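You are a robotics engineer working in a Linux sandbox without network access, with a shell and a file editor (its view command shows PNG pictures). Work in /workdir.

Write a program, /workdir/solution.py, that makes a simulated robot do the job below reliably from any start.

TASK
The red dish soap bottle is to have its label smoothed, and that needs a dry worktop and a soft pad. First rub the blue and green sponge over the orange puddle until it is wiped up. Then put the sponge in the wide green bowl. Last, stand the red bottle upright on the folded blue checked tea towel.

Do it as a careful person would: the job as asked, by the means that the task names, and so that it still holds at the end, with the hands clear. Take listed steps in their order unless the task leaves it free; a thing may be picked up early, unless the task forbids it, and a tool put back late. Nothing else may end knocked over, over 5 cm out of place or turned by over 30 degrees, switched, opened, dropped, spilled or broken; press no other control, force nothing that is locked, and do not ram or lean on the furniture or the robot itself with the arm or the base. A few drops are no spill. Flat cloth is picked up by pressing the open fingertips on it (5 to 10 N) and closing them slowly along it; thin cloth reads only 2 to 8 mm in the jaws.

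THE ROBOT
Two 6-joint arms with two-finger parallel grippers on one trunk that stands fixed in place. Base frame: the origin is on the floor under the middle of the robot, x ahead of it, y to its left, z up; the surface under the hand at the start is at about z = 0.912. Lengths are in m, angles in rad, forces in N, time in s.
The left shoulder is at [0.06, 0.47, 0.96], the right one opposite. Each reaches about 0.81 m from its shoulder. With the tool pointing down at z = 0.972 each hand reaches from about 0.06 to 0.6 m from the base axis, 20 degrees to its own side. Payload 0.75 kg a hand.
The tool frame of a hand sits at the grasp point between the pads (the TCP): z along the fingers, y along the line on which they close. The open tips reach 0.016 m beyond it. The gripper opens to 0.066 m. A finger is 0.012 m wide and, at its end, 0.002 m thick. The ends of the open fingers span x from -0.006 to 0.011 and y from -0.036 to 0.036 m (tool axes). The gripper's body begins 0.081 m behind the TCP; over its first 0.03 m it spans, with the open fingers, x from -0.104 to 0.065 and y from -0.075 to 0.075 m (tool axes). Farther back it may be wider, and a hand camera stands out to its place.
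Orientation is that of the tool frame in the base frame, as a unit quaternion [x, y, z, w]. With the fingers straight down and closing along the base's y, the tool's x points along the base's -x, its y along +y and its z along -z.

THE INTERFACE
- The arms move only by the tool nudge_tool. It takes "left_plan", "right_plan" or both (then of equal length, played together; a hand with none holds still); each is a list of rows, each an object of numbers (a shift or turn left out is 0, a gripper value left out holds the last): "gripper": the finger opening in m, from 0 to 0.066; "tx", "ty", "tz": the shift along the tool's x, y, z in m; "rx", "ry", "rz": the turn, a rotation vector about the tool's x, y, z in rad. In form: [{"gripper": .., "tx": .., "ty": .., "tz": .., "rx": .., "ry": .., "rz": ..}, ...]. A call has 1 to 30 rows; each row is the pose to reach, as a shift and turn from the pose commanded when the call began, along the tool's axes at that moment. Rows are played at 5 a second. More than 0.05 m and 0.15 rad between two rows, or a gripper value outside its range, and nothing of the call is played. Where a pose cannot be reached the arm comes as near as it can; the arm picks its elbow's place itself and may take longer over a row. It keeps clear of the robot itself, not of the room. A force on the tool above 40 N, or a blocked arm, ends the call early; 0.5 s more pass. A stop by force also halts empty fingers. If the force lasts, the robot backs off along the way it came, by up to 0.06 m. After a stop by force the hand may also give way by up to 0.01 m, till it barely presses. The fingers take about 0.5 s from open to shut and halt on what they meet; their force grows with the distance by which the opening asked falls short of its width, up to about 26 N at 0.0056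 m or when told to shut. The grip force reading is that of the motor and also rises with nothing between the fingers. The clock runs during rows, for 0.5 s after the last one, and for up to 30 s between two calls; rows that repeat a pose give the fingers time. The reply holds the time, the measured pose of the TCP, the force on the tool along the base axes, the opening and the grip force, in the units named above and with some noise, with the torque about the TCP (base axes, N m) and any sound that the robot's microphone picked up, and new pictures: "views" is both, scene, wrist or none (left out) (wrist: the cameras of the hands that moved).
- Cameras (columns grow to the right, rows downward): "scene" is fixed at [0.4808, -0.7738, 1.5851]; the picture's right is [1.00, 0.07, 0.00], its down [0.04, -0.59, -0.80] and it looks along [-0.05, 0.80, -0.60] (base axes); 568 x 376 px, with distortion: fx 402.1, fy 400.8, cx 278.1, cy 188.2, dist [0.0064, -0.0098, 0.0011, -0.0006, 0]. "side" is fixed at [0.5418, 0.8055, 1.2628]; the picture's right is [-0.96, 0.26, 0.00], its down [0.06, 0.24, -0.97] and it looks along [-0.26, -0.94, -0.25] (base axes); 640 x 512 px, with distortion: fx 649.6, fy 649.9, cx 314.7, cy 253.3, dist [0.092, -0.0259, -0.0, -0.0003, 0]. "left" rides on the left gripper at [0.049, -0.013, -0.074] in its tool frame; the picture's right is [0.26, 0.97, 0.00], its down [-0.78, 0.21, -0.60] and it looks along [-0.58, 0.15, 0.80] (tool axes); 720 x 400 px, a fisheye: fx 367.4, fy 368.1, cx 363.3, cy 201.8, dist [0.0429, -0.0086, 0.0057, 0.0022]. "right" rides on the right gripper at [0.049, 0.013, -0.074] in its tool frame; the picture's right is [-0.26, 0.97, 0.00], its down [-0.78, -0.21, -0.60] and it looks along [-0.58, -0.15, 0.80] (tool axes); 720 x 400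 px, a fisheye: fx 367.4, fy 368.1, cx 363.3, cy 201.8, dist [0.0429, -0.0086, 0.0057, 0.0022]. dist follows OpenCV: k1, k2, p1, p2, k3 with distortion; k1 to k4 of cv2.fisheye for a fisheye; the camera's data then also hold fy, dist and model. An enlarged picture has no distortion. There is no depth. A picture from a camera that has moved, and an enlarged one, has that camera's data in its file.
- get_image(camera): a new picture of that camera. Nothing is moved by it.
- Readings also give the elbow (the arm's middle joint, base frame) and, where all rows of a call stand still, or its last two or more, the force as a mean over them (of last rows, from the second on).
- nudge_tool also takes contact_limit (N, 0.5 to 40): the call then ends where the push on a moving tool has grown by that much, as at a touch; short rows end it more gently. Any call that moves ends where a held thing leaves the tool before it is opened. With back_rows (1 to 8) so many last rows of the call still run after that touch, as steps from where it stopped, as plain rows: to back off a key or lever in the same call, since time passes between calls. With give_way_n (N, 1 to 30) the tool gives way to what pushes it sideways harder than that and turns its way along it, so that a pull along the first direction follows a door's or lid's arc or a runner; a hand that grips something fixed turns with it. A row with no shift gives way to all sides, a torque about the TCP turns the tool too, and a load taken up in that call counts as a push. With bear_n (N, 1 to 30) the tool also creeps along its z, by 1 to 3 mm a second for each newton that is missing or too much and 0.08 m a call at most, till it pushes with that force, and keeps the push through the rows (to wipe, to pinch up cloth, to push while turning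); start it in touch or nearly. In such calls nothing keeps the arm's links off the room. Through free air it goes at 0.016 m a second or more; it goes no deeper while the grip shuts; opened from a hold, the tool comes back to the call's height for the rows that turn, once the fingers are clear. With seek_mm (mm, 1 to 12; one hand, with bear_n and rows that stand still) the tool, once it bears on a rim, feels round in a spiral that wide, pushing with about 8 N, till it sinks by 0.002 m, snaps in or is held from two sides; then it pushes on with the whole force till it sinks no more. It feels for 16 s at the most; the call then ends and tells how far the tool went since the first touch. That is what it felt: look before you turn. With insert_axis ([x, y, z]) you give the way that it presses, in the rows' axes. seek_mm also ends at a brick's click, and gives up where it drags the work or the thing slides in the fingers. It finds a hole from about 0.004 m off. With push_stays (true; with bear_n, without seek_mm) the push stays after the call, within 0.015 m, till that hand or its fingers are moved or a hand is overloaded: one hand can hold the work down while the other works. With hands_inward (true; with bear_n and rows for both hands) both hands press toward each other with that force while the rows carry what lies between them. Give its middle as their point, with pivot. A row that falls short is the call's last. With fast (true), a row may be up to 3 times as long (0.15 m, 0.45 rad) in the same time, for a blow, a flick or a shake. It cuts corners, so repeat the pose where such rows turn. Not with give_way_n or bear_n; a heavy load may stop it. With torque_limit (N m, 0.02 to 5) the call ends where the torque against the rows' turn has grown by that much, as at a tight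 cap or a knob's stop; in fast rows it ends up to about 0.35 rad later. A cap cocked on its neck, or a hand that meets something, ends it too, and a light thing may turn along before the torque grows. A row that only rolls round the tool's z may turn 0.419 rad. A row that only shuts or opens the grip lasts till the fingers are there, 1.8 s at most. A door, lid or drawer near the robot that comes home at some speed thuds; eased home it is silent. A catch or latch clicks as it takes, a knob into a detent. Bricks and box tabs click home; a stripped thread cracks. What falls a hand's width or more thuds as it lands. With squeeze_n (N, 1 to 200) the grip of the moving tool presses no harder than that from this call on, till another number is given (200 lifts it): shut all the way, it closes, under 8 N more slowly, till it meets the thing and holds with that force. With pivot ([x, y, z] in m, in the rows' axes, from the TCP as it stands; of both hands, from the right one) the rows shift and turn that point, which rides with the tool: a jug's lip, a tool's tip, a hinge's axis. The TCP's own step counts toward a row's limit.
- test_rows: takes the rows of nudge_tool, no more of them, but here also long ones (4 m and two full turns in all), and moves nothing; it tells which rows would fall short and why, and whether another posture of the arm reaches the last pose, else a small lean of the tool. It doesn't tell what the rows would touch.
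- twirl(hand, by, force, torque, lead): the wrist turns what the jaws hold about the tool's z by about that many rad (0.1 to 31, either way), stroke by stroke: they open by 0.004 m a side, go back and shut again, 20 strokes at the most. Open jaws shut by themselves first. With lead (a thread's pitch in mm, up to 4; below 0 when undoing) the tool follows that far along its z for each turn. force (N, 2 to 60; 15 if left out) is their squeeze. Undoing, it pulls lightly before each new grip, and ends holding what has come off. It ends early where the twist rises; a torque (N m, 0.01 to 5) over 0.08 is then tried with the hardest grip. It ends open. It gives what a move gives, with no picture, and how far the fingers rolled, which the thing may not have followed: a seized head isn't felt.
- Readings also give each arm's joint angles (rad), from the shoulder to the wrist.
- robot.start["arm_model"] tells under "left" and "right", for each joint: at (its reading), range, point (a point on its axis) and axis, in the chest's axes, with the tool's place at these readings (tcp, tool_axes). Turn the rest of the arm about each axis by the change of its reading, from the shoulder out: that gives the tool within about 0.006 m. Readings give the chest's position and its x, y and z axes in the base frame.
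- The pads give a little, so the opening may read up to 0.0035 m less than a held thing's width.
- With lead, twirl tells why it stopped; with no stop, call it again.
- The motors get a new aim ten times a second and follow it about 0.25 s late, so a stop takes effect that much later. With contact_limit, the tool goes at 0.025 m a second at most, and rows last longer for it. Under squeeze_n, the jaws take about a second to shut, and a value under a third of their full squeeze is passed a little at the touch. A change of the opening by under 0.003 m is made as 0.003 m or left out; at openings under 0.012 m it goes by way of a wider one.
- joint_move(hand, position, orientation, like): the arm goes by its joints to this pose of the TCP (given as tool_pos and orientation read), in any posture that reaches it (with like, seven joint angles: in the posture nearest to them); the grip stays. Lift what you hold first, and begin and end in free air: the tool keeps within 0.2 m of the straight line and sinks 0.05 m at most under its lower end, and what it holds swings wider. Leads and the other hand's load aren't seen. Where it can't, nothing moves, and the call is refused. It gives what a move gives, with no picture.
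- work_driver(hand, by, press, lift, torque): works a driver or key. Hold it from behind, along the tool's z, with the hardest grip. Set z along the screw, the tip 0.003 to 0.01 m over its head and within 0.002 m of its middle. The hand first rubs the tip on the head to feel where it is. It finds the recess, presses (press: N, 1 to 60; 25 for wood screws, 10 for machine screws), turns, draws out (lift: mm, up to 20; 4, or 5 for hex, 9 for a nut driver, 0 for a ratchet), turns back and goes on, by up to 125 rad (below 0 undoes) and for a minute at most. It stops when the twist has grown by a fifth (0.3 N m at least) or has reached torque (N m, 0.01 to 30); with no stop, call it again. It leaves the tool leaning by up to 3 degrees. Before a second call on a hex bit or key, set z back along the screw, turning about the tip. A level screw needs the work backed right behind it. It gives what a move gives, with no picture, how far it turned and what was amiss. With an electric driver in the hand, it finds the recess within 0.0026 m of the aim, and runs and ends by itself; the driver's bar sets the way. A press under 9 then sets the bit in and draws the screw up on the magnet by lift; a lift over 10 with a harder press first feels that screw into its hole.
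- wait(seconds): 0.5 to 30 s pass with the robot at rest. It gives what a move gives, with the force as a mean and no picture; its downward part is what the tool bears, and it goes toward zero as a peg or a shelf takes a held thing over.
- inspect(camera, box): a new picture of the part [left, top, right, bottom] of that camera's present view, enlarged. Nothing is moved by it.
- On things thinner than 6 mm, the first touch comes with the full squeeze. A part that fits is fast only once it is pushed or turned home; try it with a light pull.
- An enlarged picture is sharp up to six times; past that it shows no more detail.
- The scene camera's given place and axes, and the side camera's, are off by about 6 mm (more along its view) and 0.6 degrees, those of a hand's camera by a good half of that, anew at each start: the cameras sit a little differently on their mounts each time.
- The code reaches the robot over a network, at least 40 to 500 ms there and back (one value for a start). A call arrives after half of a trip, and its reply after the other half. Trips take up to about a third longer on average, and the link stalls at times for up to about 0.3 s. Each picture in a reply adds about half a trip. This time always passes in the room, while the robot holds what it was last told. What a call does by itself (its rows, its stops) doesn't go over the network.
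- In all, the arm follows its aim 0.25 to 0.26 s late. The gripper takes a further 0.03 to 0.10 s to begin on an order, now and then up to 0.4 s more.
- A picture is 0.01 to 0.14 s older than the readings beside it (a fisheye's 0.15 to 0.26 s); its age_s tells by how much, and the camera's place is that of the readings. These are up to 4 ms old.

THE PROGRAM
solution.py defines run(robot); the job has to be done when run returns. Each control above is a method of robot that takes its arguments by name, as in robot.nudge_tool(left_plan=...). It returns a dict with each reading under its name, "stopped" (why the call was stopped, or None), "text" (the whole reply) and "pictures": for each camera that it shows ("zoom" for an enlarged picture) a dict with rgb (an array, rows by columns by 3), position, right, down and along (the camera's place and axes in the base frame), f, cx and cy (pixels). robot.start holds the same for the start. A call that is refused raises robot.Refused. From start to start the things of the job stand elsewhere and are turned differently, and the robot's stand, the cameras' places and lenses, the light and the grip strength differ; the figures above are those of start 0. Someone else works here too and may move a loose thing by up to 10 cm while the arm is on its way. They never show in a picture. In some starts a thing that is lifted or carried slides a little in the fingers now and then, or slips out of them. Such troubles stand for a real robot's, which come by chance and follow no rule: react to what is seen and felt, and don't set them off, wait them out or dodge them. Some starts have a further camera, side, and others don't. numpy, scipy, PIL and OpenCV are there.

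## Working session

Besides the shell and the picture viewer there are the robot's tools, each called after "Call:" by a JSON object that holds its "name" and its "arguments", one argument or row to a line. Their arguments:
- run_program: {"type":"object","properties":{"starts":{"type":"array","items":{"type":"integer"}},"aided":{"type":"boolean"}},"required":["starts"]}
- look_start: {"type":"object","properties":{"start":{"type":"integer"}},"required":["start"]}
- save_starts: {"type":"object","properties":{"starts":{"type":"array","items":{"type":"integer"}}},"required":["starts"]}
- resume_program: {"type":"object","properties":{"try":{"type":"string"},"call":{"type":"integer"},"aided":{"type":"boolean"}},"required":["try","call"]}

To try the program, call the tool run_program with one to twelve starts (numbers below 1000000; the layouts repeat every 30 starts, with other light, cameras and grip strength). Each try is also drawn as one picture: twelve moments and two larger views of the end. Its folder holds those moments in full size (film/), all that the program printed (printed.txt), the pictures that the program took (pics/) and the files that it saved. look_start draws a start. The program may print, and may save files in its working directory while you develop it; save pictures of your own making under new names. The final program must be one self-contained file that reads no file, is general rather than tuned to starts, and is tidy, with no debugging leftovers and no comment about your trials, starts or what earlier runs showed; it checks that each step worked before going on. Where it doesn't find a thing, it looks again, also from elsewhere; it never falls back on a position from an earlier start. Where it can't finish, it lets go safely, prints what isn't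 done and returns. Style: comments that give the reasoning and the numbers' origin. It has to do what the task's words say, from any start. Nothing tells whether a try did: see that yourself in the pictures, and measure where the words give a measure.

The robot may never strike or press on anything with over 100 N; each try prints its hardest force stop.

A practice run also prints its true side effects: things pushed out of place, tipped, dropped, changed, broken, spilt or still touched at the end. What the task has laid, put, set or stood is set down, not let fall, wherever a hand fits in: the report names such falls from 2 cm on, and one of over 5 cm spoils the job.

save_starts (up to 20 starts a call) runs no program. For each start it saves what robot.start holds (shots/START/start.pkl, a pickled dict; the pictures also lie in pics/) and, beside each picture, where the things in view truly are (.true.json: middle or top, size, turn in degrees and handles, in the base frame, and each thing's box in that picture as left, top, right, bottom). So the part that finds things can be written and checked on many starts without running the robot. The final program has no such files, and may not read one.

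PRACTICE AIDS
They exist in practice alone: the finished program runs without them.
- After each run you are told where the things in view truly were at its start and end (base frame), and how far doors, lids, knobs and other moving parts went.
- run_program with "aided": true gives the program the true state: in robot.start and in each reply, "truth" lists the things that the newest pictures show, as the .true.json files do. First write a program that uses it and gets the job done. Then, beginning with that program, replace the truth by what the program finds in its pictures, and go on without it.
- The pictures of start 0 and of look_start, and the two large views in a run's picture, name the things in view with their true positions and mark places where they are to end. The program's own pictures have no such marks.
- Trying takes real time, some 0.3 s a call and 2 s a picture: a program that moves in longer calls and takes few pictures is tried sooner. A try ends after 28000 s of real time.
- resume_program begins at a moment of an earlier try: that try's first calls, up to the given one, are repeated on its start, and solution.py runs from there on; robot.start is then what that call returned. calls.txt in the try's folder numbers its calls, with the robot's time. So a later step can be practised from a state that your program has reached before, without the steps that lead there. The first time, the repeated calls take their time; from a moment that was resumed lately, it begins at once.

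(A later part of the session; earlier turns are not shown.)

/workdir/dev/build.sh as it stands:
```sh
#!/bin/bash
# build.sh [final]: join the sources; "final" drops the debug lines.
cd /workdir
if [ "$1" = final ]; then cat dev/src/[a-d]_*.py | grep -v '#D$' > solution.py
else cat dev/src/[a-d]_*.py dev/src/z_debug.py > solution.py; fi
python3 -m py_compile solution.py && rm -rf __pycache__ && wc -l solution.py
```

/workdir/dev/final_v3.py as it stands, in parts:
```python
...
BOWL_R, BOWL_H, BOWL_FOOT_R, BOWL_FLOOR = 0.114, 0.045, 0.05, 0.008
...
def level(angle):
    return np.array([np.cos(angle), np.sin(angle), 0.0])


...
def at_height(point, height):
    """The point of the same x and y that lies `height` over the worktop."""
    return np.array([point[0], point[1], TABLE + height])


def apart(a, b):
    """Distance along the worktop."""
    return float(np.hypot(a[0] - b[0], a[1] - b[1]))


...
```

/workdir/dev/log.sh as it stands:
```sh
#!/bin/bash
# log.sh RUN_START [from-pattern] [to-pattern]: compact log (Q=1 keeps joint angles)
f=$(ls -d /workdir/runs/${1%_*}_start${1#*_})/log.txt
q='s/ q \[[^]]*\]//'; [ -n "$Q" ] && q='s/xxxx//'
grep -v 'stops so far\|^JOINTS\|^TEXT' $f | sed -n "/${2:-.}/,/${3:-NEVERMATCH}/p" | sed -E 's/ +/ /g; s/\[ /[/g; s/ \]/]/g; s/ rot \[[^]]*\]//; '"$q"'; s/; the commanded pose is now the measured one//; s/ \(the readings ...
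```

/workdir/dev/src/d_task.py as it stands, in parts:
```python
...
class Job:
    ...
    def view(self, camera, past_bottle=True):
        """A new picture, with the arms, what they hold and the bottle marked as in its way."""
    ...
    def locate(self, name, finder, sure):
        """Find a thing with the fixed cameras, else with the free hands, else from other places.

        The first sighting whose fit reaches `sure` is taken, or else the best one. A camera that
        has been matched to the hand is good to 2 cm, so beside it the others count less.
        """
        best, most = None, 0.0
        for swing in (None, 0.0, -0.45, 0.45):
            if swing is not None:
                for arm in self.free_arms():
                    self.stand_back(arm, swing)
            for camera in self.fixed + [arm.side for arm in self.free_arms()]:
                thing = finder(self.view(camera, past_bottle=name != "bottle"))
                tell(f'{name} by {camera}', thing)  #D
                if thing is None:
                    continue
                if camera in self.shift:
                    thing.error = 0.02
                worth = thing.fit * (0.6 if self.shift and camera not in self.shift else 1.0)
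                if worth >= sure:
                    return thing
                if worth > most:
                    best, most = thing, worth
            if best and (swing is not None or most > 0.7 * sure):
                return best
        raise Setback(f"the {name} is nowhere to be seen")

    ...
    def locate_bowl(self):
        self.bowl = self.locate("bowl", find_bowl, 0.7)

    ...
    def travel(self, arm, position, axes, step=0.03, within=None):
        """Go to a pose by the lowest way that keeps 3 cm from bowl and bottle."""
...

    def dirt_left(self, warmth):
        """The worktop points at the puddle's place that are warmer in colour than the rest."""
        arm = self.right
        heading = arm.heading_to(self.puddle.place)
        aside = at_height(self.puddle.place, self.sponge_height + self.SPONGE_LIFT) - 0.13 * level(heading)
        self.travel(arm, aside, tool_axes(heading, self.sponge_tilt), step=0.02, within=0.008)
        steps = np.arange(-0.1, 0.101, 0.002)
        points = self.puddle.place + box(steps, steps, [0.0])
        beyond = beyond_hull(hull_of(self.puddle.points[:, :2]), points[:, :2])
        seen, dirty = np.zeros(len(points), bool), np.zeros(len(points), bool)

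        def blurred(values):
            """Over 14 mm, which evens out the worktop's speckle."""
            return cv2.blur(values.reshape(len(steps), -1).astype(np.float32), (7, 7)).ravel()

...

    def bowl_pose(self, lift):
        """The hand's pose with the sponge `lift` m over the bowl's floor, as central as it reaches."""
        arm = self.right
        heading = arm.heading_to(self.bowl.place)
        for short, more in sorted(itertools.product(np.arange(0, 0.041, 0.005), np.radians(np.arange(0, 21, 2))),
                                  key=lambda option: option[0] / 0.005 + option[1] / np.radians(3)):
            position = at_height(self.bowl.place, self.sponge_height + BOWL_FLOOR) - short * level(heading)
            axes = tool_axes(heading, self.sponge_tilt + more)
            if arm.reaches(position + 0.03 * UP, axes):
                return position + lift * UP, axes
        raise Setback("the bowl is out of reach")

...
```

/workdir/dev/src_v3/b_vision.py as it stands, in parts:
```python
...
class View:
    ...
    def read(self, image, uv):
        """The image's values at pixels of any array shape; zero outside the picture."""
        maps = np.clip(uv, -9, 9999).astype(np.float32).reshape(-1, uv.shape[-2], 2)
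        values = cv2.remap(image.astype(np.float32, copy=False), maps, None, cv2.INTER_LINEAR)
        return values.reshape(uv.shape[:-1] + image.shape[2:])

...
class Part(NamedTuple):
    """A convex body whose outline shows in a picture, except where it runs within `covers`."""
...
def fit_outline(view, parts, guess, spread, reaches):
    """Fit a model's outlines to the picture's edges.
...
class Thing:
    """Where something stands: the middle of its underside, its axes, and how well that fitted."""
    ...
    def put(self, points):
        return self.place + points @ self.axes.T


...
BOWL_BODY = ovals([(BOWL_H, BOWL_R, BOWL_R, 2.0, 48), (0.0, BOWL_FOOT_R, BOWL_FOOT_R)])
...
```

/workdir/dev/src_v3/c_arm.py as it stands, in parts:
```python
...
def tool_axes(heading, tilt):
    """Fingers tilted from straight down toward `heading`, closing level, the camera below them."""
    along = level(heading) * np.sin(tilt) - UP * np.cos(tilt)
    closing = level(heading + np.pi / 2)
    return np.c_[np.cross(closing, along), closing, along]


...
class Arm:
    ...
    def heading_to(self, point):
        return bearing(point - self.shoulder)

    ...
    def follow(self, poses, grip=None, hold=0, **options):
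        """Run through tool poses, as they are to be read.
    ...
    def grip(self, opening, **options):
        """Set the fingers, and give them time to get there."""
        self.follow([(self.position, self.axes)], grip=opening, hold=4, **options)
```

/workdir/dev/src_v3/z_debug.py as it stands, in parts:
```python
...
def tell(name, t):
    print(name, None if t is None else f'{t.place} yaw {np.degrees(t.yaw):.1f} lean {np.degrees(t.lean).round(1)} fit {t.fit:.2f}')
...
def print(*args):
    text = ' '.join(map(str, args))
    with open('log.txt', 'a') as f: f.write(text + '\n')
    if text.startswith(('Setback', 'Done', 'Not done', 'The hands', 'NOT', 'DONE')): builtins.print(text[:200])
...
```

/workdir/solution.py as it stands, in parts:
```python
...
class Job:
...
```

```bash
cd /workdir && python3 - <<'E'
import glob,re,collections
tot=collections.Counter(); ex=[]
logs=sorted(glob.glob('runs/0[3-5]*/log.txt'))
print(len(logs))
for f in logs:
    phase=''; seq=[]
    def flush():
        global seq
        if not seq: return
        name=seq[0][0]
        tot[(phase,name,'all')]+=1
        if len(seq)>1:
            tot[(phase,name,'more')]+=1
            if 'puddle' not in name and 'finding' not in phase: ex.append((f.split('/')[1],phase[6:16],name,' | '.join(c+' '+re.sub(r' +',' ',re.sub(r'yaw.*fit','',r)).replace('0.912','') for _,c,r in seq)))
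        seq=[]
    for l in open(f):
        l=l.rstrip()
        if l.startswith('====='): flush(); phase=l; continue
        m=re.match(r'(\w+) by (scene|side|left|right) (.*)',l)
        if m:
            if seq and seq[0][0]!=m[1]: flush()
            if seq and m[2]==seq[0][1] and len(seq)==1: flush()
            seq.append(m.groups())
        else: flush()
for k in sorted(tot): print(k,tot[k])
for e in ex[-45:]: print(*e)
E
grep -n "\.grip(" dev/final_v3.py; grep -n "find_bowl" dev/final_v3.py
```

```text
79
('', 'bottle', 'all') 134
('', 'bottle', 'more') 1
('', 'bowl', 'all') 106
('', 'puddle', 'all') 24
('', 'puddle', 'more') 1
('', 'towel', 'all') 154
('', 'towel', 'more') 20
('===== finding the puddle', 'bottle', 'all') 52
('===== finding the puddle', 'bottle', 'more') 2
('===== finding the puddle', 'bowl', 'all') 52
('===== finding the puddle', 'puddle', 'all') 52
('===== finding the puddle', 'puddle', 'more') 8
('===== putting the sponge in the bowl', 'bottle', 'all') 52
('===== putting the sponge in the bowl', 'bottle', 'more') 3
('===== putting the sponge in the bowl', 'bowl', 'all') 219
('===== putting the sponge in the bowl', 'bowl', 'more') 4
('===== standing the bottle on the towel', 'bottle', 'all') 195
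('===== standing the bottle on the towel', 'bottle', 'more') 17
('===== standing the bottle on the towel', 'bowl', 'all') 136
('===== standing the bottle on the towel', 'bowl', 'more') 1
('===== standing the bottle on the towel', 'towel', 'all') 290
('===== standing the bottle on the towel', 'towel', 'more') 51
('===== wiping up the puddle', 'bottle', 'all') 109
('===== wiping up the puddle', 'bottle', 'more') 6
('===== wiping up the puddle', 'bowl', 'all') 109
('===== wiping up the puddle', 'sponge', 'all') 56
036_start606 standing t bottle scene [ 0.526 -0.089 ] 0.41 | side None | left None | right None
036_start606 standing t bottle scene [ 0.5257 -0.0884  ] 0.41 | side None | left None | right None
036_start606 standing t bottle scene [ 0.5268 -0.0896  ] 0.42 | side None | left None | right None
036_start606 standing t bottle scene [ 0.525 -0.0897  ] 0.41 | side None | left None | right None
036_start606 standing t bottle scene [ 0.5251 -0.0886  ] 0.42 | side None | left None | right None
036_start606 standing t bottle scene [ 0.5258 -0.0896  ] 0.43 | side None | left None | right None
036_start606 standing t bottle scene [ 0.526 -0.0894  ] 0.42 | side None | left None | right None
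036_start606 standing t bottle scene [ 0.5258 -0.0888  ] 0.42 | side None | left None | right None
036_start618 putting th bowl scene None | side [ 0.6462 -0.1537  ] 1.00
036_start618 standing t towel scene [0.514 0.3 ] 0.30 | side [0.51 0.296 ] 0.58
036_start619 standing t towel scene [0.422 0.296 ] 0.40 | side [0.426 0.296 ] 0.70
037_start606 standing t towel scene [0.534 0.268 ] 0.24 | side [0.526 0.268 ] 0.79
037_start606 standing t towel scene [0.534 0.264 ] 0.20 | side [0.526 0.268 ] 0.79
037_start606 standing t towel scene [0.534 0.268 ] 0.38 | side [0.526 0.268 ] 0.78
037_start633 standing t towel scene [0.522 0.208 ] 0.41 | side [0.518 0.196 ] 0.60
037_start633 standing t towel scene [0.522 0.204 ] 0.38 | side [0.518 0.196 ] 0.53
037_start636 standing t towel scene [0.53 0.26 ] 0.33 | side [0.526 0.252 ] 0.61
037_start636 standing t towel scene [0.526 0.26 ] 0.41 | side [0.526 0.252 ] 0.53
037_start637 standing t towel scene [0.518 0.2 ] 0.32 | side [0.526 0.216 ] 0.75
037_start637 standing t towel scene [0.518 0.2 ] 0.40 | side [0.526 0.216 ] 0.58
037_start648 standing t towel scene [0.518 0.276 ] 0.34 | side [0.522 0.292 ] 0.68
037_start648 standing t towel scene [0.518 0.296 ] 0.34 | side [0.522 0.292 ] 0.63
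046_start1024  bottle scene None | side [0.4636 0.2641  ] 0.82
046_start512346  towel scene [0.538 0.264 ] 0.38 | side [0.534 0.26 ] 0.64
046_start512346  towel scene [0.538 0.268 ] 0.41 | side [0.534 0.26 ] 0.60
046_start602  towel scene [0.418 0.28 ] 0.42 | side [0.418 0.3 ] 0.37 | right [0.298 0.18 ] 0.20
046_start602  towel scene [0.418 0.28 ] 0.37 | side [0.418 0.296 ] 0.26 | left [0.39 0.312 ] 0.34 | right None
047_start512346  towel scene [0.538 0.264 ] 0.37 | side [0.53 0.26 ] 0.62
047_start512346  towel scene [0.538 0.264 ] 0.39 | side [0.534 0.26 ] 0.59
047_start602  towel scene [0.418 0.28 ] 0.40 | side [0.418 0.296 ] 0.43 | right [0.302 0.184 ] 0.21
047_start602  towel scene [0.418 0.28 ] 0.35 | side [0.418 0.3 ] 0.28 | left [0.39 0.312 ] 0.35 | right None
047_start636  towel scene [0.53 0.26 ] 0.22 | side [0.526 0.252 ] 0.63
047_start636  towel scene [0.526 0.26 ] 0.35 | side [0.526 0.252 ] 0.60
047_start640  towel scene [0.522 0.252 ] 0.27 | side [0.53 0.268 ] 0.73
047_start640  towel scene [0.518 0.256 ] 0.30 | side [0.53 0.268 ] 0.73
047_start648  towel scene [0.518 0.304 ] 0.28 | side [0.522 0.292 ] 0.65
047_start648  towel scene [0.518 0.296 ] 0.34 | side [0.522 0.296 ] 0.61
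050_start43027  towel scene [0.526 0.208 ] 0.40 | side [0.518 0.208 ] 0.53
050_start512346  towel scene [0.538 0.264 ] 0.36 | side [0.534 0.256 ] 0.61
050_start512346  towel scene [0.538 0.264 ] 0.40 | side [0.534 0.256 ] 0.60
050_start602  towel scene [0.418 0.28 ] 0.38 | side [0.418 0.296 ] 0.30 | right None
050_start602  towel scene [0.418 0.28 ] 0.39 | side [0.418 0.296 ] 0.25 | left [0.39 0.312 ] 0.34 | right None
050_start636  towel scene [0.534 0.26 ] 0.28 | side [0.526 0.252 ] 0.49
054_start193038 putting th bowl scene None | side None | left [ 0.6295 -0.1052  ] 0.70 | scene None | side None | left [ 0.6295 -0.1063  ] 0.63
054_start193038 putting th bowl scene None | side None | left [ 0.6287 -0.1058  ] 0.71 | scene None | side None | left [ 0.6282 -0.1039  ] 0.70
986:        arm.grip(OPEN)
1136:        arm.grip(self.SPONGE_GRIP)
1155:            arm.grip(OPEN)
1158:            arm.grip(self.SPONGE_GRIP)
1404:        arm.grip(0.0)
365:def find_bowl(view):
904:        self.bowl = self.locate("bowl", find_bowl, 0.7)
```

```bash
cd /workdir && python3 - <<'E'
import glob,re,collections
logs=sorted(glob.glob('runs/0[3-5]*/log.txt'))
for f in logs:
    phase=''; seq=[]; ex=[]
    def flush():
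        global seq
        if len(seq)>1 and seq[0][0] in('bottle','bowl') and 'standing' not in phase and phase:
            print(f.split('/')[1],phase[6:16],seq[0][0],' | '.join(c+' '+re.sub(r' +',' ',re.sub(r'yaw.*fit','',r)).replace('0.912','') for _,c,r in seq))
        seq=[]
    for l in open(f):
        l=l.rstrip()
        if l.startswith('====='): flush(); phase=l; continue
        m=re.match(r'(\w+) by (scene|side|left|right) (.*)',l)
        if m:
            if seq and seq[0][0]!=m[1]: flush()
            if seq and m[2]==seq[0][1] and len(seq)==1: flush()
            seq.append(m.groups())
        else: flush()
E
grep -n "def find_bowl" -A12 dev/src/b_vision.py; grep -n "def stow_sponge" -A30 dev/src/d_task.py; grep -n "def grip" -A4 dev/src/c_arm.py; grep -n "def locate_bowl" -B3 -A3 dev/src/d_task.py; cat dev/inject.py | head -60; cat dev/moved.py | head -60
```

```text
031_start429 finding th bottle scene [0.5382 0.0968  ] 0.47 | left [0.5711 0.0505  ] 0.64
031_start429 wiping up  bottle scene [0.5326 0.0983  ] 0.47 | left [0.5645 0.0539  ] 0.64
031_start429 wiping up  bottle scene [0.5322 0.0979  ] 0.46 | left [0.5622 0.0539  ] 0.69
031_start429 wiping up  bottle scene [0.5325 0.0982  ] 0.47 | left [0.5623 0.0538  ] 0.70
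031_start429 putting th bottle scene [0.5386 0.1048  ] 0.49 | left [0.57 0.0607  ] 0.77
032_start429 finding th bottle scene [0.5381 0.0968  ] 0.48 | side [0.5377 0.0923  ] 0.93
032_start429 wiping up  bottle scene [0.5335 0.09  ] 0.47 | side [0.537 0.0983  ] 0.94
032_start429 wiping up  bottle scene [0.5335 0.09  ] 0.46 | side [0.5368 0.0977  ] 0.93
032_start429 putting th bottle scene [0.5335 0.09  ] 0.46 | side [0.5368 0.0976  ] 0.94
034_start603 wiping up  bottle scene [ 0.6271 -0.0813  ] 0.50 | side [ 0.6296 -0.0814  ] 0.83
034_start603 putting th bottle scene [ 0.6271 -0.0814  ] 0.49 | side [ 0.6296 -0.0808  ] 0.85
036_start606 putting th bowl scene None | side [ 0.6596 -0.2165  ] 0.70
036_start618 putting th bowl scene None | side [ 0.6462 -0.1537  ] 1.00
054_start193038 putting th bowl scene None | side None | left [ 0.6295 -0.1052  ] 0.70 | scene None | side None | left [ 0.6295 -0.1063  ] 0.63
054_start193038 putting th bowl scene None | side None | left [ 0.6287 -0.1058  ] 0.71 | scene None | side None | left [ 0.6282 -0.1039  ] 0.70
260:def find_bowl(view):
261-    plan = Plan(view, BOWL_H)
262-    green = plan.draw(view.green)
263-    score, place, _ = plan.best_match(green - 0.5 * (1 - green) * plan.seen, -green,
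264-                                      lambda x, y: BOWL_R - np.hypot(x, y), 2 * BOWL_R, 0.02, [0.0])
265-    if score < 0.3:
266-        return None
267-    x, share = fit_outline(view, lambda x: [Part(Thing(at_height(x, 0)).put(BOWL_BODY), view.greenness, 12)],
268-                           place[:2], [0.02, 0.02], [6, 3])
269-    return Thing(at_height(x, 0), fit=share) if share > 0.3 else Thing(at_height(place, 0), fit=share)
270-
271-
272-def sponge_parts(view, sponge):
543:    def stow_sponge(self):
544-        arm = self.right
545-        self.locate_bowl()
546-        if self.held != "sponge":
547-            if self.sponge_in_bowl():
548-                return
549-            self.pick_sponge()
550-        self.locate_bottle()
551-        # With 1.5 cm to spare over the rim, the sponge clears the bowl even if that is moved meanwhile.
552-        over = BOWL_H + 0.015
553-        self.move(arm, at_height(arm.position, self.sponge_height + over), step=0.012, within=0.006)
554-        for _ in range(3):
555-            aimed = self.bowl
556-            position, axes = self.bowl_pose(over - BOWL_FLOOR)
557-            self.travel(arm, position - 0.04 * level(arm.heading_to(position)), axes, step=0.015)
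558-            self.locate_bowl()
559-            if apart(aimed.place, self.bowl.place) < 0.015:
560-                break
561-        self.view('right')  #D
562-        self.move(arm, *self.bowl_pose(0.02), step=0.012, within=0.008)
563-        self.view('right')  #D
564-        self.put_down_sponge(BOWL_FLOOR)
565-        self.stand_back(arm)
566-        self.locate_bowl()
567-        if not self.sponge_in_bowl():
568-            raise Setback("the sponge isn't in the bowl")
569-
570-    # ----- The bottle --------------------------------------------------------------------------
571-    def carry_costs(self, arm, starts, goals):
572-        """For each start and goal, what it costs the arm to carry the bottle so: 1, and the risks."""
573-        ends = starts[:, None] - arm.shoulder, goals[None] - arm.shoulder
218:    def grip(self, opening, **options):
219-        """Set the fingers, and give them time to get there."""
220-        self.follow([(self.position, self.axes)], grip=opening, hold=4, **options)
147-
148-    # In full view the bowl fits to 0.9 or more, the bottle and the towel to about 0.7. An arm in
149-    # front of these two lowers the fit by a third but hardly shifts the place.
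150:    def locate_bowl(self):
151-        self.bowl = self.locate("bowl", find_bowl, 0.7)
152-
153-    def locate_bottle(self):


import sys as _sys
_locate = Job.locate
def _moved(self, name, finder, sure):
    thing = _locate(self, name, finder, sure)
    done = self.__dict__.setdefault('_done', set())
    rng = self.__dict__.setdefault('_rng', np.random.default_rng(int(self.robot.start['pictures']['scene']['rgb'].sum())))
    callers = {_sys._getframe(k).f_code.co_name for k in (1, 2)}
    if name not in done and {'sponge': 'pick_sponge', 'bowl': 'stow_sponge', 'bottle': 'stand_bottle', 'towel': 'stand_bottle'}.get(name) in callers:
        done.add(name)
        shift = rng.uniform(0.04, 0.10) * level(rng.uniform(0, 6.28))
        if name == "bottle": shift = rng.uniform(0.025, 0.06) * level(rng.uniform(0, 6.28))
        if name == "towel": shift = rng.uniform(0.04, 0.10) * level(rng.choice([-1.57, 1.57]) + rng.uniform(-0.6, 0.6))
        builtins.print('INJECT', name, (shift * 100).round(1)[:2]); print('INJECT', name, shift)
        moved = Thing(thing.place + shift, thing.yaw + rng.uniform(-0.3, 0.3), thing.fit); moved.error = thing.error
        return moved
    return thing
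Job.locate = _moved
import sys,re,glob,numpy as np
for d in sorted(sum((glob.glob(f'/workdir/runs/{p}_start*') for p in sys.argv[1:]),[])):
    try: L=open(d+'/log.txt').read().split('\n')
    except FileNotFoundError: continue
    out=[]
    for name in ('bottle','sponge','bowl','towel'):
        P=[]
        for l in L:
            if name=='bottle' and l.startswith('gripped'): break
            if name=='sponge' and l.startswith('lanes'): break
            m=re.match(name+r' (?:by \w+|first) \[\s*(\S+)\s+(\S+).*fit (\S+)',l)
            if m and float(m[3])>0.5: P.append([float(m[1]),float(m[2])])
        P=np.array(P)
        if len(P): out.append(f'{name} {1000*np.linalg.norm(P-P[0],axis=1).max():.0f}')
    print(d.split('/')[-1],*out)
```

```bash
cd /workdir && echo "runs: $(ls -d runs/*_start* | wc -l), with side: $(ls runs/*_start*/pics/000_side.png | wc -l), with scene: $(ls runs/*_start*/pics/000_scene.png | wc -l)"; cat runs/0[2-5]*/printed.txt | grep -E "^(Setback|Not done|The hands)" | sed -E 's/[0-9.]+/N/g' | cut -c1-110 | sort | uniq -c | sort -rn | head -30; ls shots | wc -l; ls shots/*/pics/*side.png 2>/dev/null | wc -l; grep -l "sponge slipped" runs/*/printed.txt
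```

```text
runs: 245, with side: 224, with scene: 224
     86 Setback: the bottle has slid in the fingersN
     34 Setback: the bottle isn't where it wasN
     23 Setback: the bottle slipped out of the fingersN
     13 Setback: the bottle is nowhere to be seenN
      6 Not done (N attempts failed): standing the bottle on the towelN
      5 Setback: the sponge isn't where it wasN
      2 Setback: the fingers missed the bottle's shoulderN
      2 Setback: the bottle can't be brought to the towelN
      2 Not done N attempts failed
      1 Setback: the sponge sticks in the fingersN
      1 Setback: the right arm was stopped (stopped in row N (right hand): the force on the tool passed its limit at N
      1 Setback: the left arm was stopped (it fell short)N
40
40
runs/007_start0/printed.txt
```

```bash
cd /workdir && python3 - <<'E'
import re
def sub(path, old, new):
    s=open(path).read(); assert s.count(old)==1,(path,old,s.count(old)); open(path,'w').write(s.replace(old,new))

sub('dev/src/b_vision.py', '''    x, share = fit_outline(view, lambda x: [Part(Thing(at_height(x, 0)).put(BOWL_BODY), view.greenness, 12)],
                           place[:2], [0.02, 0.02], [6, 3])
    return Thing(at_height(x, 0), fit=share) if share > 0.3 else Thing(at_height(place, 0), fit=share)
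''', '''    return refine_bowl(view, place)


def refine_bowl(view, place):
    x, share = fit_outline(view, lambda x: [Part(Thing(at_height(x, 0)).put(BOWL_BODY), view.greenness, 12)],
                           place[:2], [0.02, 0.02], [6, 3])
    return Thing(at_height(x if share > 0.3 else place, 0), fit=share)
''')

sub('dev/src/c_arm.py', '''    def grip(self, opening, **options):
        """Set the fingers, and give them time to get there."""
        self.follow([(self.position, self.axes)], grip=opening, hold=4, **options)
''', '''    def grip(self, opening):
        """Set the fingers, and give them time to get there; again, if a stop cuts that short."""
        for _ in range(3):
            why, _ = self.follow([(self.position, self.axes)], grip=opening, hold=4)
            if why is None:
                return
''')

T='dev/src/d_task.py'
sub(T, '''        has been matched to the hand is good to 2 cm, so beside it the others count less.
''', '''        has been matched to the hand is good to 2 cm, so beside it the others count half.
''')
sub(T, '(0.6 if self.shift and camera not in self.shift else 1.0)', '(0.5 if self.shift and camera not in self.shift else 1.0)')

sub(T, '''    def dirt_left(self, warmth):
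        """The worktop points at the puddle's place that are warmer in colour than the rest."""
        arm = self.right
        heading = arm.heading_to(self.puddle.place)
        aside = at_height(self.puddle.place, self.sponge_height + self.SPONGE_LIFT) - 0.13 * level(heading)
        self.travel(arm, aside, tool_axes(heading, self.sponge_tilt), step=0.02, within=0.008)
''', '''    def hold_sponge_aside(self, lift):
        """Short of the puddle, the arm leaves both it and the bowl open to view."""
        heading = self.right.heading_to(self.puddle.place)
        aside = at_height(self.puddle.place, self.sponge_height + lift) - 0.13 * level(heading)
        self.travel(self.right, aside, tool_axes(heading, self.sponge_tilt), step=0.02, within=0.008)

    def dirt_left(self, warmth):
        """The worktop points at the puddle's place that are warmer in colour than the rest."""
        arm = self.right
        self.hold_sponge_aside(self.SPONGE_LIFT)
''')

sub(T, '''    def bowl_pose(self, lift):
''', '''    def bowl_has_stayed(self):
        """Whether so much of the bowl's outline as the arm leaves open is still where it was."""
        for camera in self.fixed:
            bowl = refine_bowl(self.view(camera), self.bowl.place)
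            tell(f'stayed by {camera}', bowl)  #D
            if bowl.fit > 0.7 and apart(bowl.place, self.bowl.place) < 0.015:
                return True
        return False

    def bowl_pose(self, lift):
''')

sub(T, '''        for _ in range(3):
            aimed = self.bowl
            position, axes = self.bowl_pose(over - BOWL_FLOOR)
            self.travel(arm, position - 0.04 * level(arm.heading_to(position)), axes, step=0.015)
            self.locate_bowl()
            if apart(aimed.place, self.bowl.place) < 0.015:
                break
''', '''        for last in (False, False, True):
            position, axes = self.bowl_pose(over - BOWL_FLOOR)
            self.travel(arm, position - 0.04 * level(arm.heading_to(position)), axes, step=0.015)
            if last or self.bowl_has_stayed():
                break
            # It has been moved, or the arm hides all of it. Either way a search needs a clear view.
            self.hold_sponge_aside(over)
            self.locate_bowl()
''')
E
dev/build.sh; diff <(cat dev/src/[a-d]_*.py | grep -v '#D$') dev/final_v3.py | head -100
```

```text
1615 solution.py
372,375d371
<     return refine_bowl(view, place)
< 
< 
< def refine_bowl(view, place):
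378c374
<     return Thing(at_height(x if share > 0.3 else place, 0), fit=share)
---
>     return Thing(at_height(x, 0), fit=share) if share > 0.3 else Thing(at_height(place, 0), fit=share)
756,761c752,754
<     def grip(self, opening):
<         """Set the fingers, and give them time to get there; again, if a stop cuts that short."""
<         for _ in range(3):
<             why, _ = self.follow([(self.position, self.axes)], grip=opening, hold=4)
<             if why is None:
<                 return
---
>     def grip(self, opening, **options):
>         """Set the fingers, and give them time to get there."""
>         self.follow([(self.position, self.axes)], grip=opening, hold=4, **options)
886c879
<         has been matched to the hand is good to 2 cm, so beside it the others count half.
---
>         has been matched to the hand is good to 2 cm, so beside it the others count less.
899c892
<                 worth = thing.fit * (0.5 if self.shift and camera not in self.shift else 1.0)
---
>                 worth = thing.fit * (0.6 if self.shift and camera not in self.shift else 1.0)
1221,1226d1213
<     def hold_sponge_aside(self, lift):
<         """Short of the puddle, the arm leaves both it and the bowl open to view."""
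<         heading = self.right.heading_to(self.puddle.place)
<         aside = at_height(self.puddle.place, self.sponge_height + lift) - 0.13 * level(heading)
<         self.travel(self.right, aside, tool_axes(heading, self.sponge_tilt), step=0.02, within=0.008)
< 
1230c1217,1219
<         self.hold_sponge_aside(self.SPONGE_LIFT)
---
>         heading = arm.heading_to(self.puddle.place)
>         aside = at_height(self.puddle.place, self.sponge_height + self.SPONGE_LIFT) - 0.13 * level(heading)
>         self.travel(arm, aside, tool_axes(heading, self.sponge_tilt), step=0.02, within=0.008)
1285,1292d1273
<     def bowl_has_stayed(self):
<         """Whether so much of the bowl's outline as the arm leaves open is still where it was."""
<         for camera in self.fixed:
<             bowl = refine_bowl(self.view(camera), self.bowl.place)
<             if bowl.fit > 0.7 and apart(bowl.place, self.bowl.place) < 0.015:
<                 return True
<         return False
< 
1316c1297,1298
<         for last in (False, False, True):
---
>         for _ in range(3):
>             aimed = self.bowl
1319,1322d1300
<             if last or self.bowl_has_stayed():
<                 break
<             # It has been moved, or the arm hides all of it. Either way a search needs a clear view.
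<             self.hold_sponge_aside(over)
1323a1302,1303
>             if apart(aimed.place, self.bowl.place) < 0.015:
>                 break
```

Call:
{"name": "run_program", "arguments": {
  "starts": [193038,606,618]
}}

```text
start 193038: the program ran to its end; ended at 207 s after 175 calls; force stops 0; side effects: none; picture: runs/055_start193038/film.png
truly, at the start (base frame, m): block sponge middle [0.423, -0.119, 0.928]; pasta bowl middle [0.65, -0.15, 0.934], turned -90.0 degrees; dish soap squeeze bottle middle [0.589, 0.045, 1.024], turned 41.0 degrees; tea towel middle [0.518, 0.3, 0.915], its own corners [[0.393, 0.142, 0.913], [0.398, 0.143, 0.915], [0.397, 0.15, 0.916], [0.397, 0.155, 0.918]], 26% lying open; dishwasher program dial middle [0.335, -0.345, 0.795], turned to 0.0 degrees (shut 0.0, open 240.0)
truly, at the end (base frame, m): block sponge middle [0.653, -0.149, 0.937]; pasta bowl middle [0.65, -0.15, 0.934], turned -90.0 degrees; dish soap squeeze bottle middle [0.527, 0.318, 1.028], turned 64.0 degrees; tea towel middle [0.518, 0.3, 0.915], its own corners [[0.393, 0.142, 0.913], [0.398, 0.143, 0.915], [0.397, 0.15, 0.916], [0.397, 0.155, 0.918]], 26% lying open; dishwasher program dial middle [0.335, -0.345, 0.795], turned to 0.0 degrees (shut 0.0, open 240.0); tumbler middle [0.49, -0.49, 0.958], turned -90.0 degrees
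truly, parts that move: dishwasher program dial turns from 0 (shut) to 240 (open) degrees: 0 at the start, 0 to 0 on the way, 0 at the end; top left unit drawer slides from 0 (shut) to 600 (open) mm: 0 at the start, 0 to 0 on the way, 0 at the end; second left unit drawer slides from 0 (shut) to 600 (open) mm: 0 at the start, 0 to 0 on the way, 0 at the end; dial turns from 0 (shut) to 355 (open) degrees: 0 at the start, 0 to 0 on the way, 0 at the end
Done: the puddle is wiped up, the sponge is in the bowl, and the bottle stands on the towel.

start 606: the program ran to its end; ended at 243 s after 209 calls; force stops 0; side effects: none; picture: runs/055_start606/film.png
truly, at the start (base frame, m): block sponge middle [0.488, -0.197, 0.928]; pasta bowl middle [0.65, -0.2, 0.934], turned -90.0 degrees; dish soap squeeze bottle middle [0.638, 0.029, 1.024], turned 169.0 degrees; tea towel middle [0.518, 0.25, 0.915], its own corners [[0.393, 0.092, 0.913], [0.398, 0.093, 0.915], [0.397, 0.1, 0.916], [0.397, 0.105, 0.918]], 26% lying open; dishwasher program dial middle [0.335, -0.395, 0.795], turned to 0.0 degrees (shut 0.0, open 240.0)
truly, at the end (base frame, m): block sponge middle [0.655, -0.203, 0.937]; pasta bowl middle [0.653, -0.206, 0.934], turned -98.0 degrees; dish soap squeeze bottle middle [0.531, 0.259, 1.028], turned -172.0 degrees; tea towel middle [0.518, 0.25, 0.915], its own corners [[0.393, 0.092, 0.913], [0.398, 0.093, 0.915], [0.397, 0.1, 0.916], [0.397, 0.105, 0.918]], 26% lying open; dishwasher program dial middle [0.335, -0.395, 0.795], turned to 0.0 degrees (shut 0.0, open 240.0); tumbler middle [0.49, -0.54, 0.958], turned -90.0 degrees
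truly, parts that move: dishwasher program dial turns from 0 (shut) to 240 (open) degrees: 0 at the start, 0 to 0 on the way, 0 at the end; top left unit drawer slides from 0 (shut) to 600 (open) mm: 0 at the start, 0 to 0 on the way, 0 at the end; second left unit drawer slides from 0 (shut) to 600 (open) mm: 0 at the start, 0 to 0 on the way, 0 at the end; dial turns from 0 (shut) to 355 (open) degrees: 0 at the start, 0 to 0 on the way, 0 at the end
Done: the puddle is wiped up, the sponge is in the bowl, and the bottle stands on the towel.

start 618: the program ran to its end; ended at 204 s after 172 calls; force stops 0; side effects: none; picture: runs/055_start618/film.png
truly, at the start (base frame, m): block sponge middle [0.423, -0.119, 0.928]; pasta bowl middle [0.65, -0.15, 0.934], turned -90.0 degrees; dish soap squeeze bottle middle [0.589, 0.045, 1.024], turned 41.0 degrees; tea towel middle [0.518, 0.3, 0.915], its own corners [[0.393, 0.142, 0.913], [0.398, 0.143, 0.915], [0.397, 0.15, 0.916], [0.397, 0.155, 0.918]], 26% lying open; dishwasher power button middle [0.344, -0.285, 0.789], slid to -0.0 (shut 0.0, open 0.002); dishwasher program dial middle [0.335, -0.345, 0.795], turned to 0.0 degrees (shut 0.0, open 240.0)
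truly, at the end (base frame, m): block sponge middle [0.655, -0.149, 0.938]; pasta bowl middle [0.65, -0.15, 0.934], turned -90.0 degrees; dish soap squeeze bottle middle [0.522, 0.306, 1.027], turned 63.0 degrees; tea towel middle [0.518, 0.3, 0.915], its own corners [[0.393, 0.142, 0.913], [0.398, 0.143, 0.915], [0.397, 0.15, 0.916], [0.397, 0.155, 0.918]], 26% lying open; dishwasher program dial middle [0.335, -0.345, 0.795], turned to 0.0 degrees (shut 0.0, open 240.0); tumbler middle [0.49, -0.49, 0.958], turned -90.0 degrees
truly, parts that move: dishwasher power button slides from 0 (shut) to 2 (open) mm: -0 at the start, -0 to -0 on the way, -0 at the end; dishwasher program dial turns from 0 (shut) to 240 (open) degrees: 0 at the start, 0 to 0 on the way, 0 at the end; top left unit drawer slides from 0 (shut) to 600 (open) mm: 0 at the start, 0 to 0 on the way, 0 at the end; second left unit drawer slides from 0 (shut) to 600 (open) mm: 0 at the start, 0 to 0 on the way, 0 at the end; dial turns from 0 (shut) to 355 (open) degrees: 0 at the start, 0 to 0 on the way, 0 at the end
Done: the puddle is wiped up, the sponge is in the bowl, and the bottle stands on the towel.
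```

```bash
cd /workdir && grep -H "stayed" runs/055_*/log.txt | sed -E 's/ +/ /g; s/yaw.*fit/fit/'; echo; dev/log.sh 055_606 '===== wiping' '===== standing' | cut -c1-170 | head -70; ls runs/055_start606 | head -30 | tr '\n' ' '
```

```text
runs/055_start193038/log.txt:stayed by scene [ 0.6541 -0.1527 0.912 ] fit 0.97
runs/055_start606/log.txt:stayed by scene [ 0.6627 -0.2015 0.912 ] fit 1.00
runs/055_start618/log.txt:stayed by scene [ 0.6513 -0.1497 0.912 ] fit 0.97

===== wiping up the puddle
bottle by scene [0.6463 0.0392 0.912] yaw -6.5 fit 0.76
bowl by scene [0.6586 -0.195 0.912] fit 1.00
sponge by scene [0.492 -0.1887 0.912] yaw 89.1 fit 1.00
grasp Grasp(flip=0.0, side=-1, tilt=np.float64(0.4886921905584123), along=0.0) 13.918270071460498
 [17.6 r] p [0.5016 -0.2707 1.0529] err [1.3 -2.3 -2.4] F [-22.6, -3.8, -8.8] w 0.066 g 0.0 
sponge first [0.4932 -0.1956 0.9183] yaw 86.2 lean [0.6 -0.4] fit 1.00
grasp Grasp(flip=0.0, side=-1, tilt=np.float64(0.4886921905584123), along=0.0) 7.815997108427959
 [19.8 r] p [0.498 -0.2356 1.0081] err [-1.5 -0.5 -3.2] F [6.9, 0.8, 6.2] w 0.066 g 0.0 
sponge 0.07 miss [-0.6 0.3 2.2] [0.4912 -0.1958 0.9173] yaw 86.1 lean [0.5 -0.5] fit 1.00
 [21.7 r] p [0.4985 -0.2113 0.9845] err [-0.7 0.8 3.] F [3.2, -0.5, 6.1] w 0.066 g 0.1 
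sponge 0.041 miss [-0.1 -0.6 -3.4] [0.4901 -0.1955 0.9169] yaw 86.0 lean [0.6 -0.2] fit 1.00
 [27.7 r] p [0.4768 -0.1956 0.9415] err [0.3 -0.5 -3.7] F [4.9, 1.1, 4.5] w 0.066 g 0.1 
sponge in [0.0004 0.0001 -0.0026] [0.4771 -0.1965 0.9166] yaw 89.0 lean [1.3 -0.9] fit 0.96
 [29.9 r] p [0.4764 -0.1945 0.9414] err [-0.4 1.1 -0.1] F [6.8, 3.1, 5.2] w 0.0396 g 7.2 
 [31.5 r] p [0.4778 -0.194 0.956] err [1.4 0.5 -3.4] F [0.2, 1.5, -8.4] w 0.0393 g 6.5 
bottle by scene [0.6462 0.0389 0.912] yaw -0.2 fit 0.76
bowl by scene [0.6623 -0.2006 0.912] fit 0.97
lanes 47.35151667139239 0.0 107 0.004778877200846443
 travel right route 1 gap 0.027 wanted 0.019
 [34.5 r] p [0.4511 -0.1075 0.9648] err [-1.9 -0.4 7.] F [-10.4, -12.2, -0.2] w 0.0393 g 6.2 
 [36.6 r] p [0.4532 -0.1071 0.9405] err [0.2 0. 3.7] F [2.2, 2.5, 10.2] w 0.0396 g 7.6 
 [43.2 r] p [0.4852 0.0133 0.9396] err [7.3 -2.9 2.8] F [-13.9, -20.8, 0.1] w 0.0396 g 7.5 
 [49.9 r] p [0.4533 -0.0874 0.9377] err [0.6 -0.9 0.9] F [15.1, 8.4, 7.7] w 0.0396 g 7.8 
 [56.5 r] p [0.4361 0.0048 0.9385] err [-13. 8.8 1.7] F [-3.3, 1.0, 3.2] w 0.0396 g 6.9 
 [60.8 r] p [0.4557 0.0216 0.9375] err [15. -8.5 0.7] F [-8.0, -17.3, 2.8] w 0.0396 g 7.3 
 [62.7 r] p [0.4486 0.0256 0.9527] err [-7.1 4. -5.1] F [-12.5, -14.6, -5.8] w 0.0393 g 6.6 
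 [63.9 r] p [0.4546 0.0219 0.9545] err [-1.1 0.3 -3.3] F [1.4, 2.6, -0.2] w 0.0393 g 6.0 
 [66.9 r] p [0.3658 -0.1388 0.9504] err [-1.6 -2.6 -7.4] F [10.4, 13.1, 0.8] w 0.0393 g 6.2 
dirt scene 1.0 0.017371656
dirt side 1.0 0.030105326
dirt left 1.0 0.011159874
===== putting the sponge in the bowl
bowl by scene [0.6612 -0.201 0.912] fit 1.00
bottle by scene [0.6463 0.0387 0.912] yaw 170.2 fit 0.76
 [70.0 r] p [0.3672 -0.138 1.002] err [1.4 0.8 2.2] F [0.1, 1.6, -9.4] w 0.0393 g 6.6 
 travel right route 1 gap 0.016 wanted 0.013
 [74.6 r] p [0.6251 -0.2166 1.0021] err [0.4 0.7 2.3] F [-24.1, -11.3, -7.3] w 0.0393 g 6.3 
stayed by scene [0.6627 -0.2015 0.912] fit 1.00
 [77.0 r] p [0.6621 -0.201 0.9676] err [0.9 -0. -0.2] F [7.3, 2.7, 6.3] w 0.0393 g 6.6 
 [78.6 r] p [0.6604 -0.2016 0.9486] err [-1.7 -0.6 -6.2] F [29.2, 12.2, 7.0] w 0.0396 g 7.4 
 [79.8 r] p [0.663 -0.2002 0.9573] err [0.9 0.8 2.5] F [-10.3, -5.5, -6.8] w 0.0393 g 6.8 
 [81.6 r] p [0.6637 -0.1999 0.9617] err [0.7 0.3 4.4] F [-1.2, -1.0, -2.5] w 0.066 g 0.2 
 [83.5 r] p [0.6611 -0.1998 0.9864] err [-1. 1.2 -0.4] F [3.4, 0.7, 4.3] w 0.066 g 0.1 
 [85.3 r] p [0.6621 -0.2011 0.9778] err [1. -1.3 -8.6] F [16.6, 7.6, 5.6] w 0.0382 g 0.4 
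 [87.2 r] p [0.6617 -0.2012 0.9707] err [-0.4 -0.1 -7.1] F [24.7, 10.5, 5.6] w 0.066 g 0.1 
 [89.4 r] p [0.6365 -0.2116 1.0407] err [-0.3 1.3 5.6] F [32.9, 15.4, 9.6] w 0.066 g 0.1 
 [93.2 r] p [0.258 -0.2489 1.1657] err [-5.2 0.4 3.7] F [8.5, 8.0, 7.8] w 0.066 g 0.0 
bowl by scene [0.6612 -0.201 0.912] fit 1.00
blue in bowl scene 0.0014710508
===== standing the bottle on the towel
calls.txt dbg_01_puddle.jpg dbg_02_sponge.jpg dbg_03_sponge.jpg dbg_04_sponge.jpg dbg_05_sponge.jpg dbg_06_dirt.jpg dbg_07_dirt.jpg dbg_08_dirt.jpg dbg_09_inbowl.jpg dbg_10_bottle.jpg dbg_11_bottle.jpg dbg_12_bottle.jpg dbg_13_bottle.jpg dbg_14_bottle.jpg dbg_15_bottle.jpg dbg_16_bottle.jpg dbg_17_bottle.jpg dbg_18_bottle.jpg dbg_19_bottle.jpg dbg_20_bottle.jpg dbg_21_bottle.jpg dbg_22_bottle.jpg dbg_23_bottle.jpg film film.png log.txt pics printed.txt solution.py 
```

```bash
cd /workdir && dev/build.sh && cat dev/inject.py >> solution.py && cat >> solution.py <<'E'

_init = Job.__init__
def _no_side(self, robot):
    _init(self, robot)
    self.fixed = ['scene']
Job.__init__ = _no_side
E
python3 -m py_compile solution.py && rm -rf __pycache__
```

```text
1615 solution.py
```

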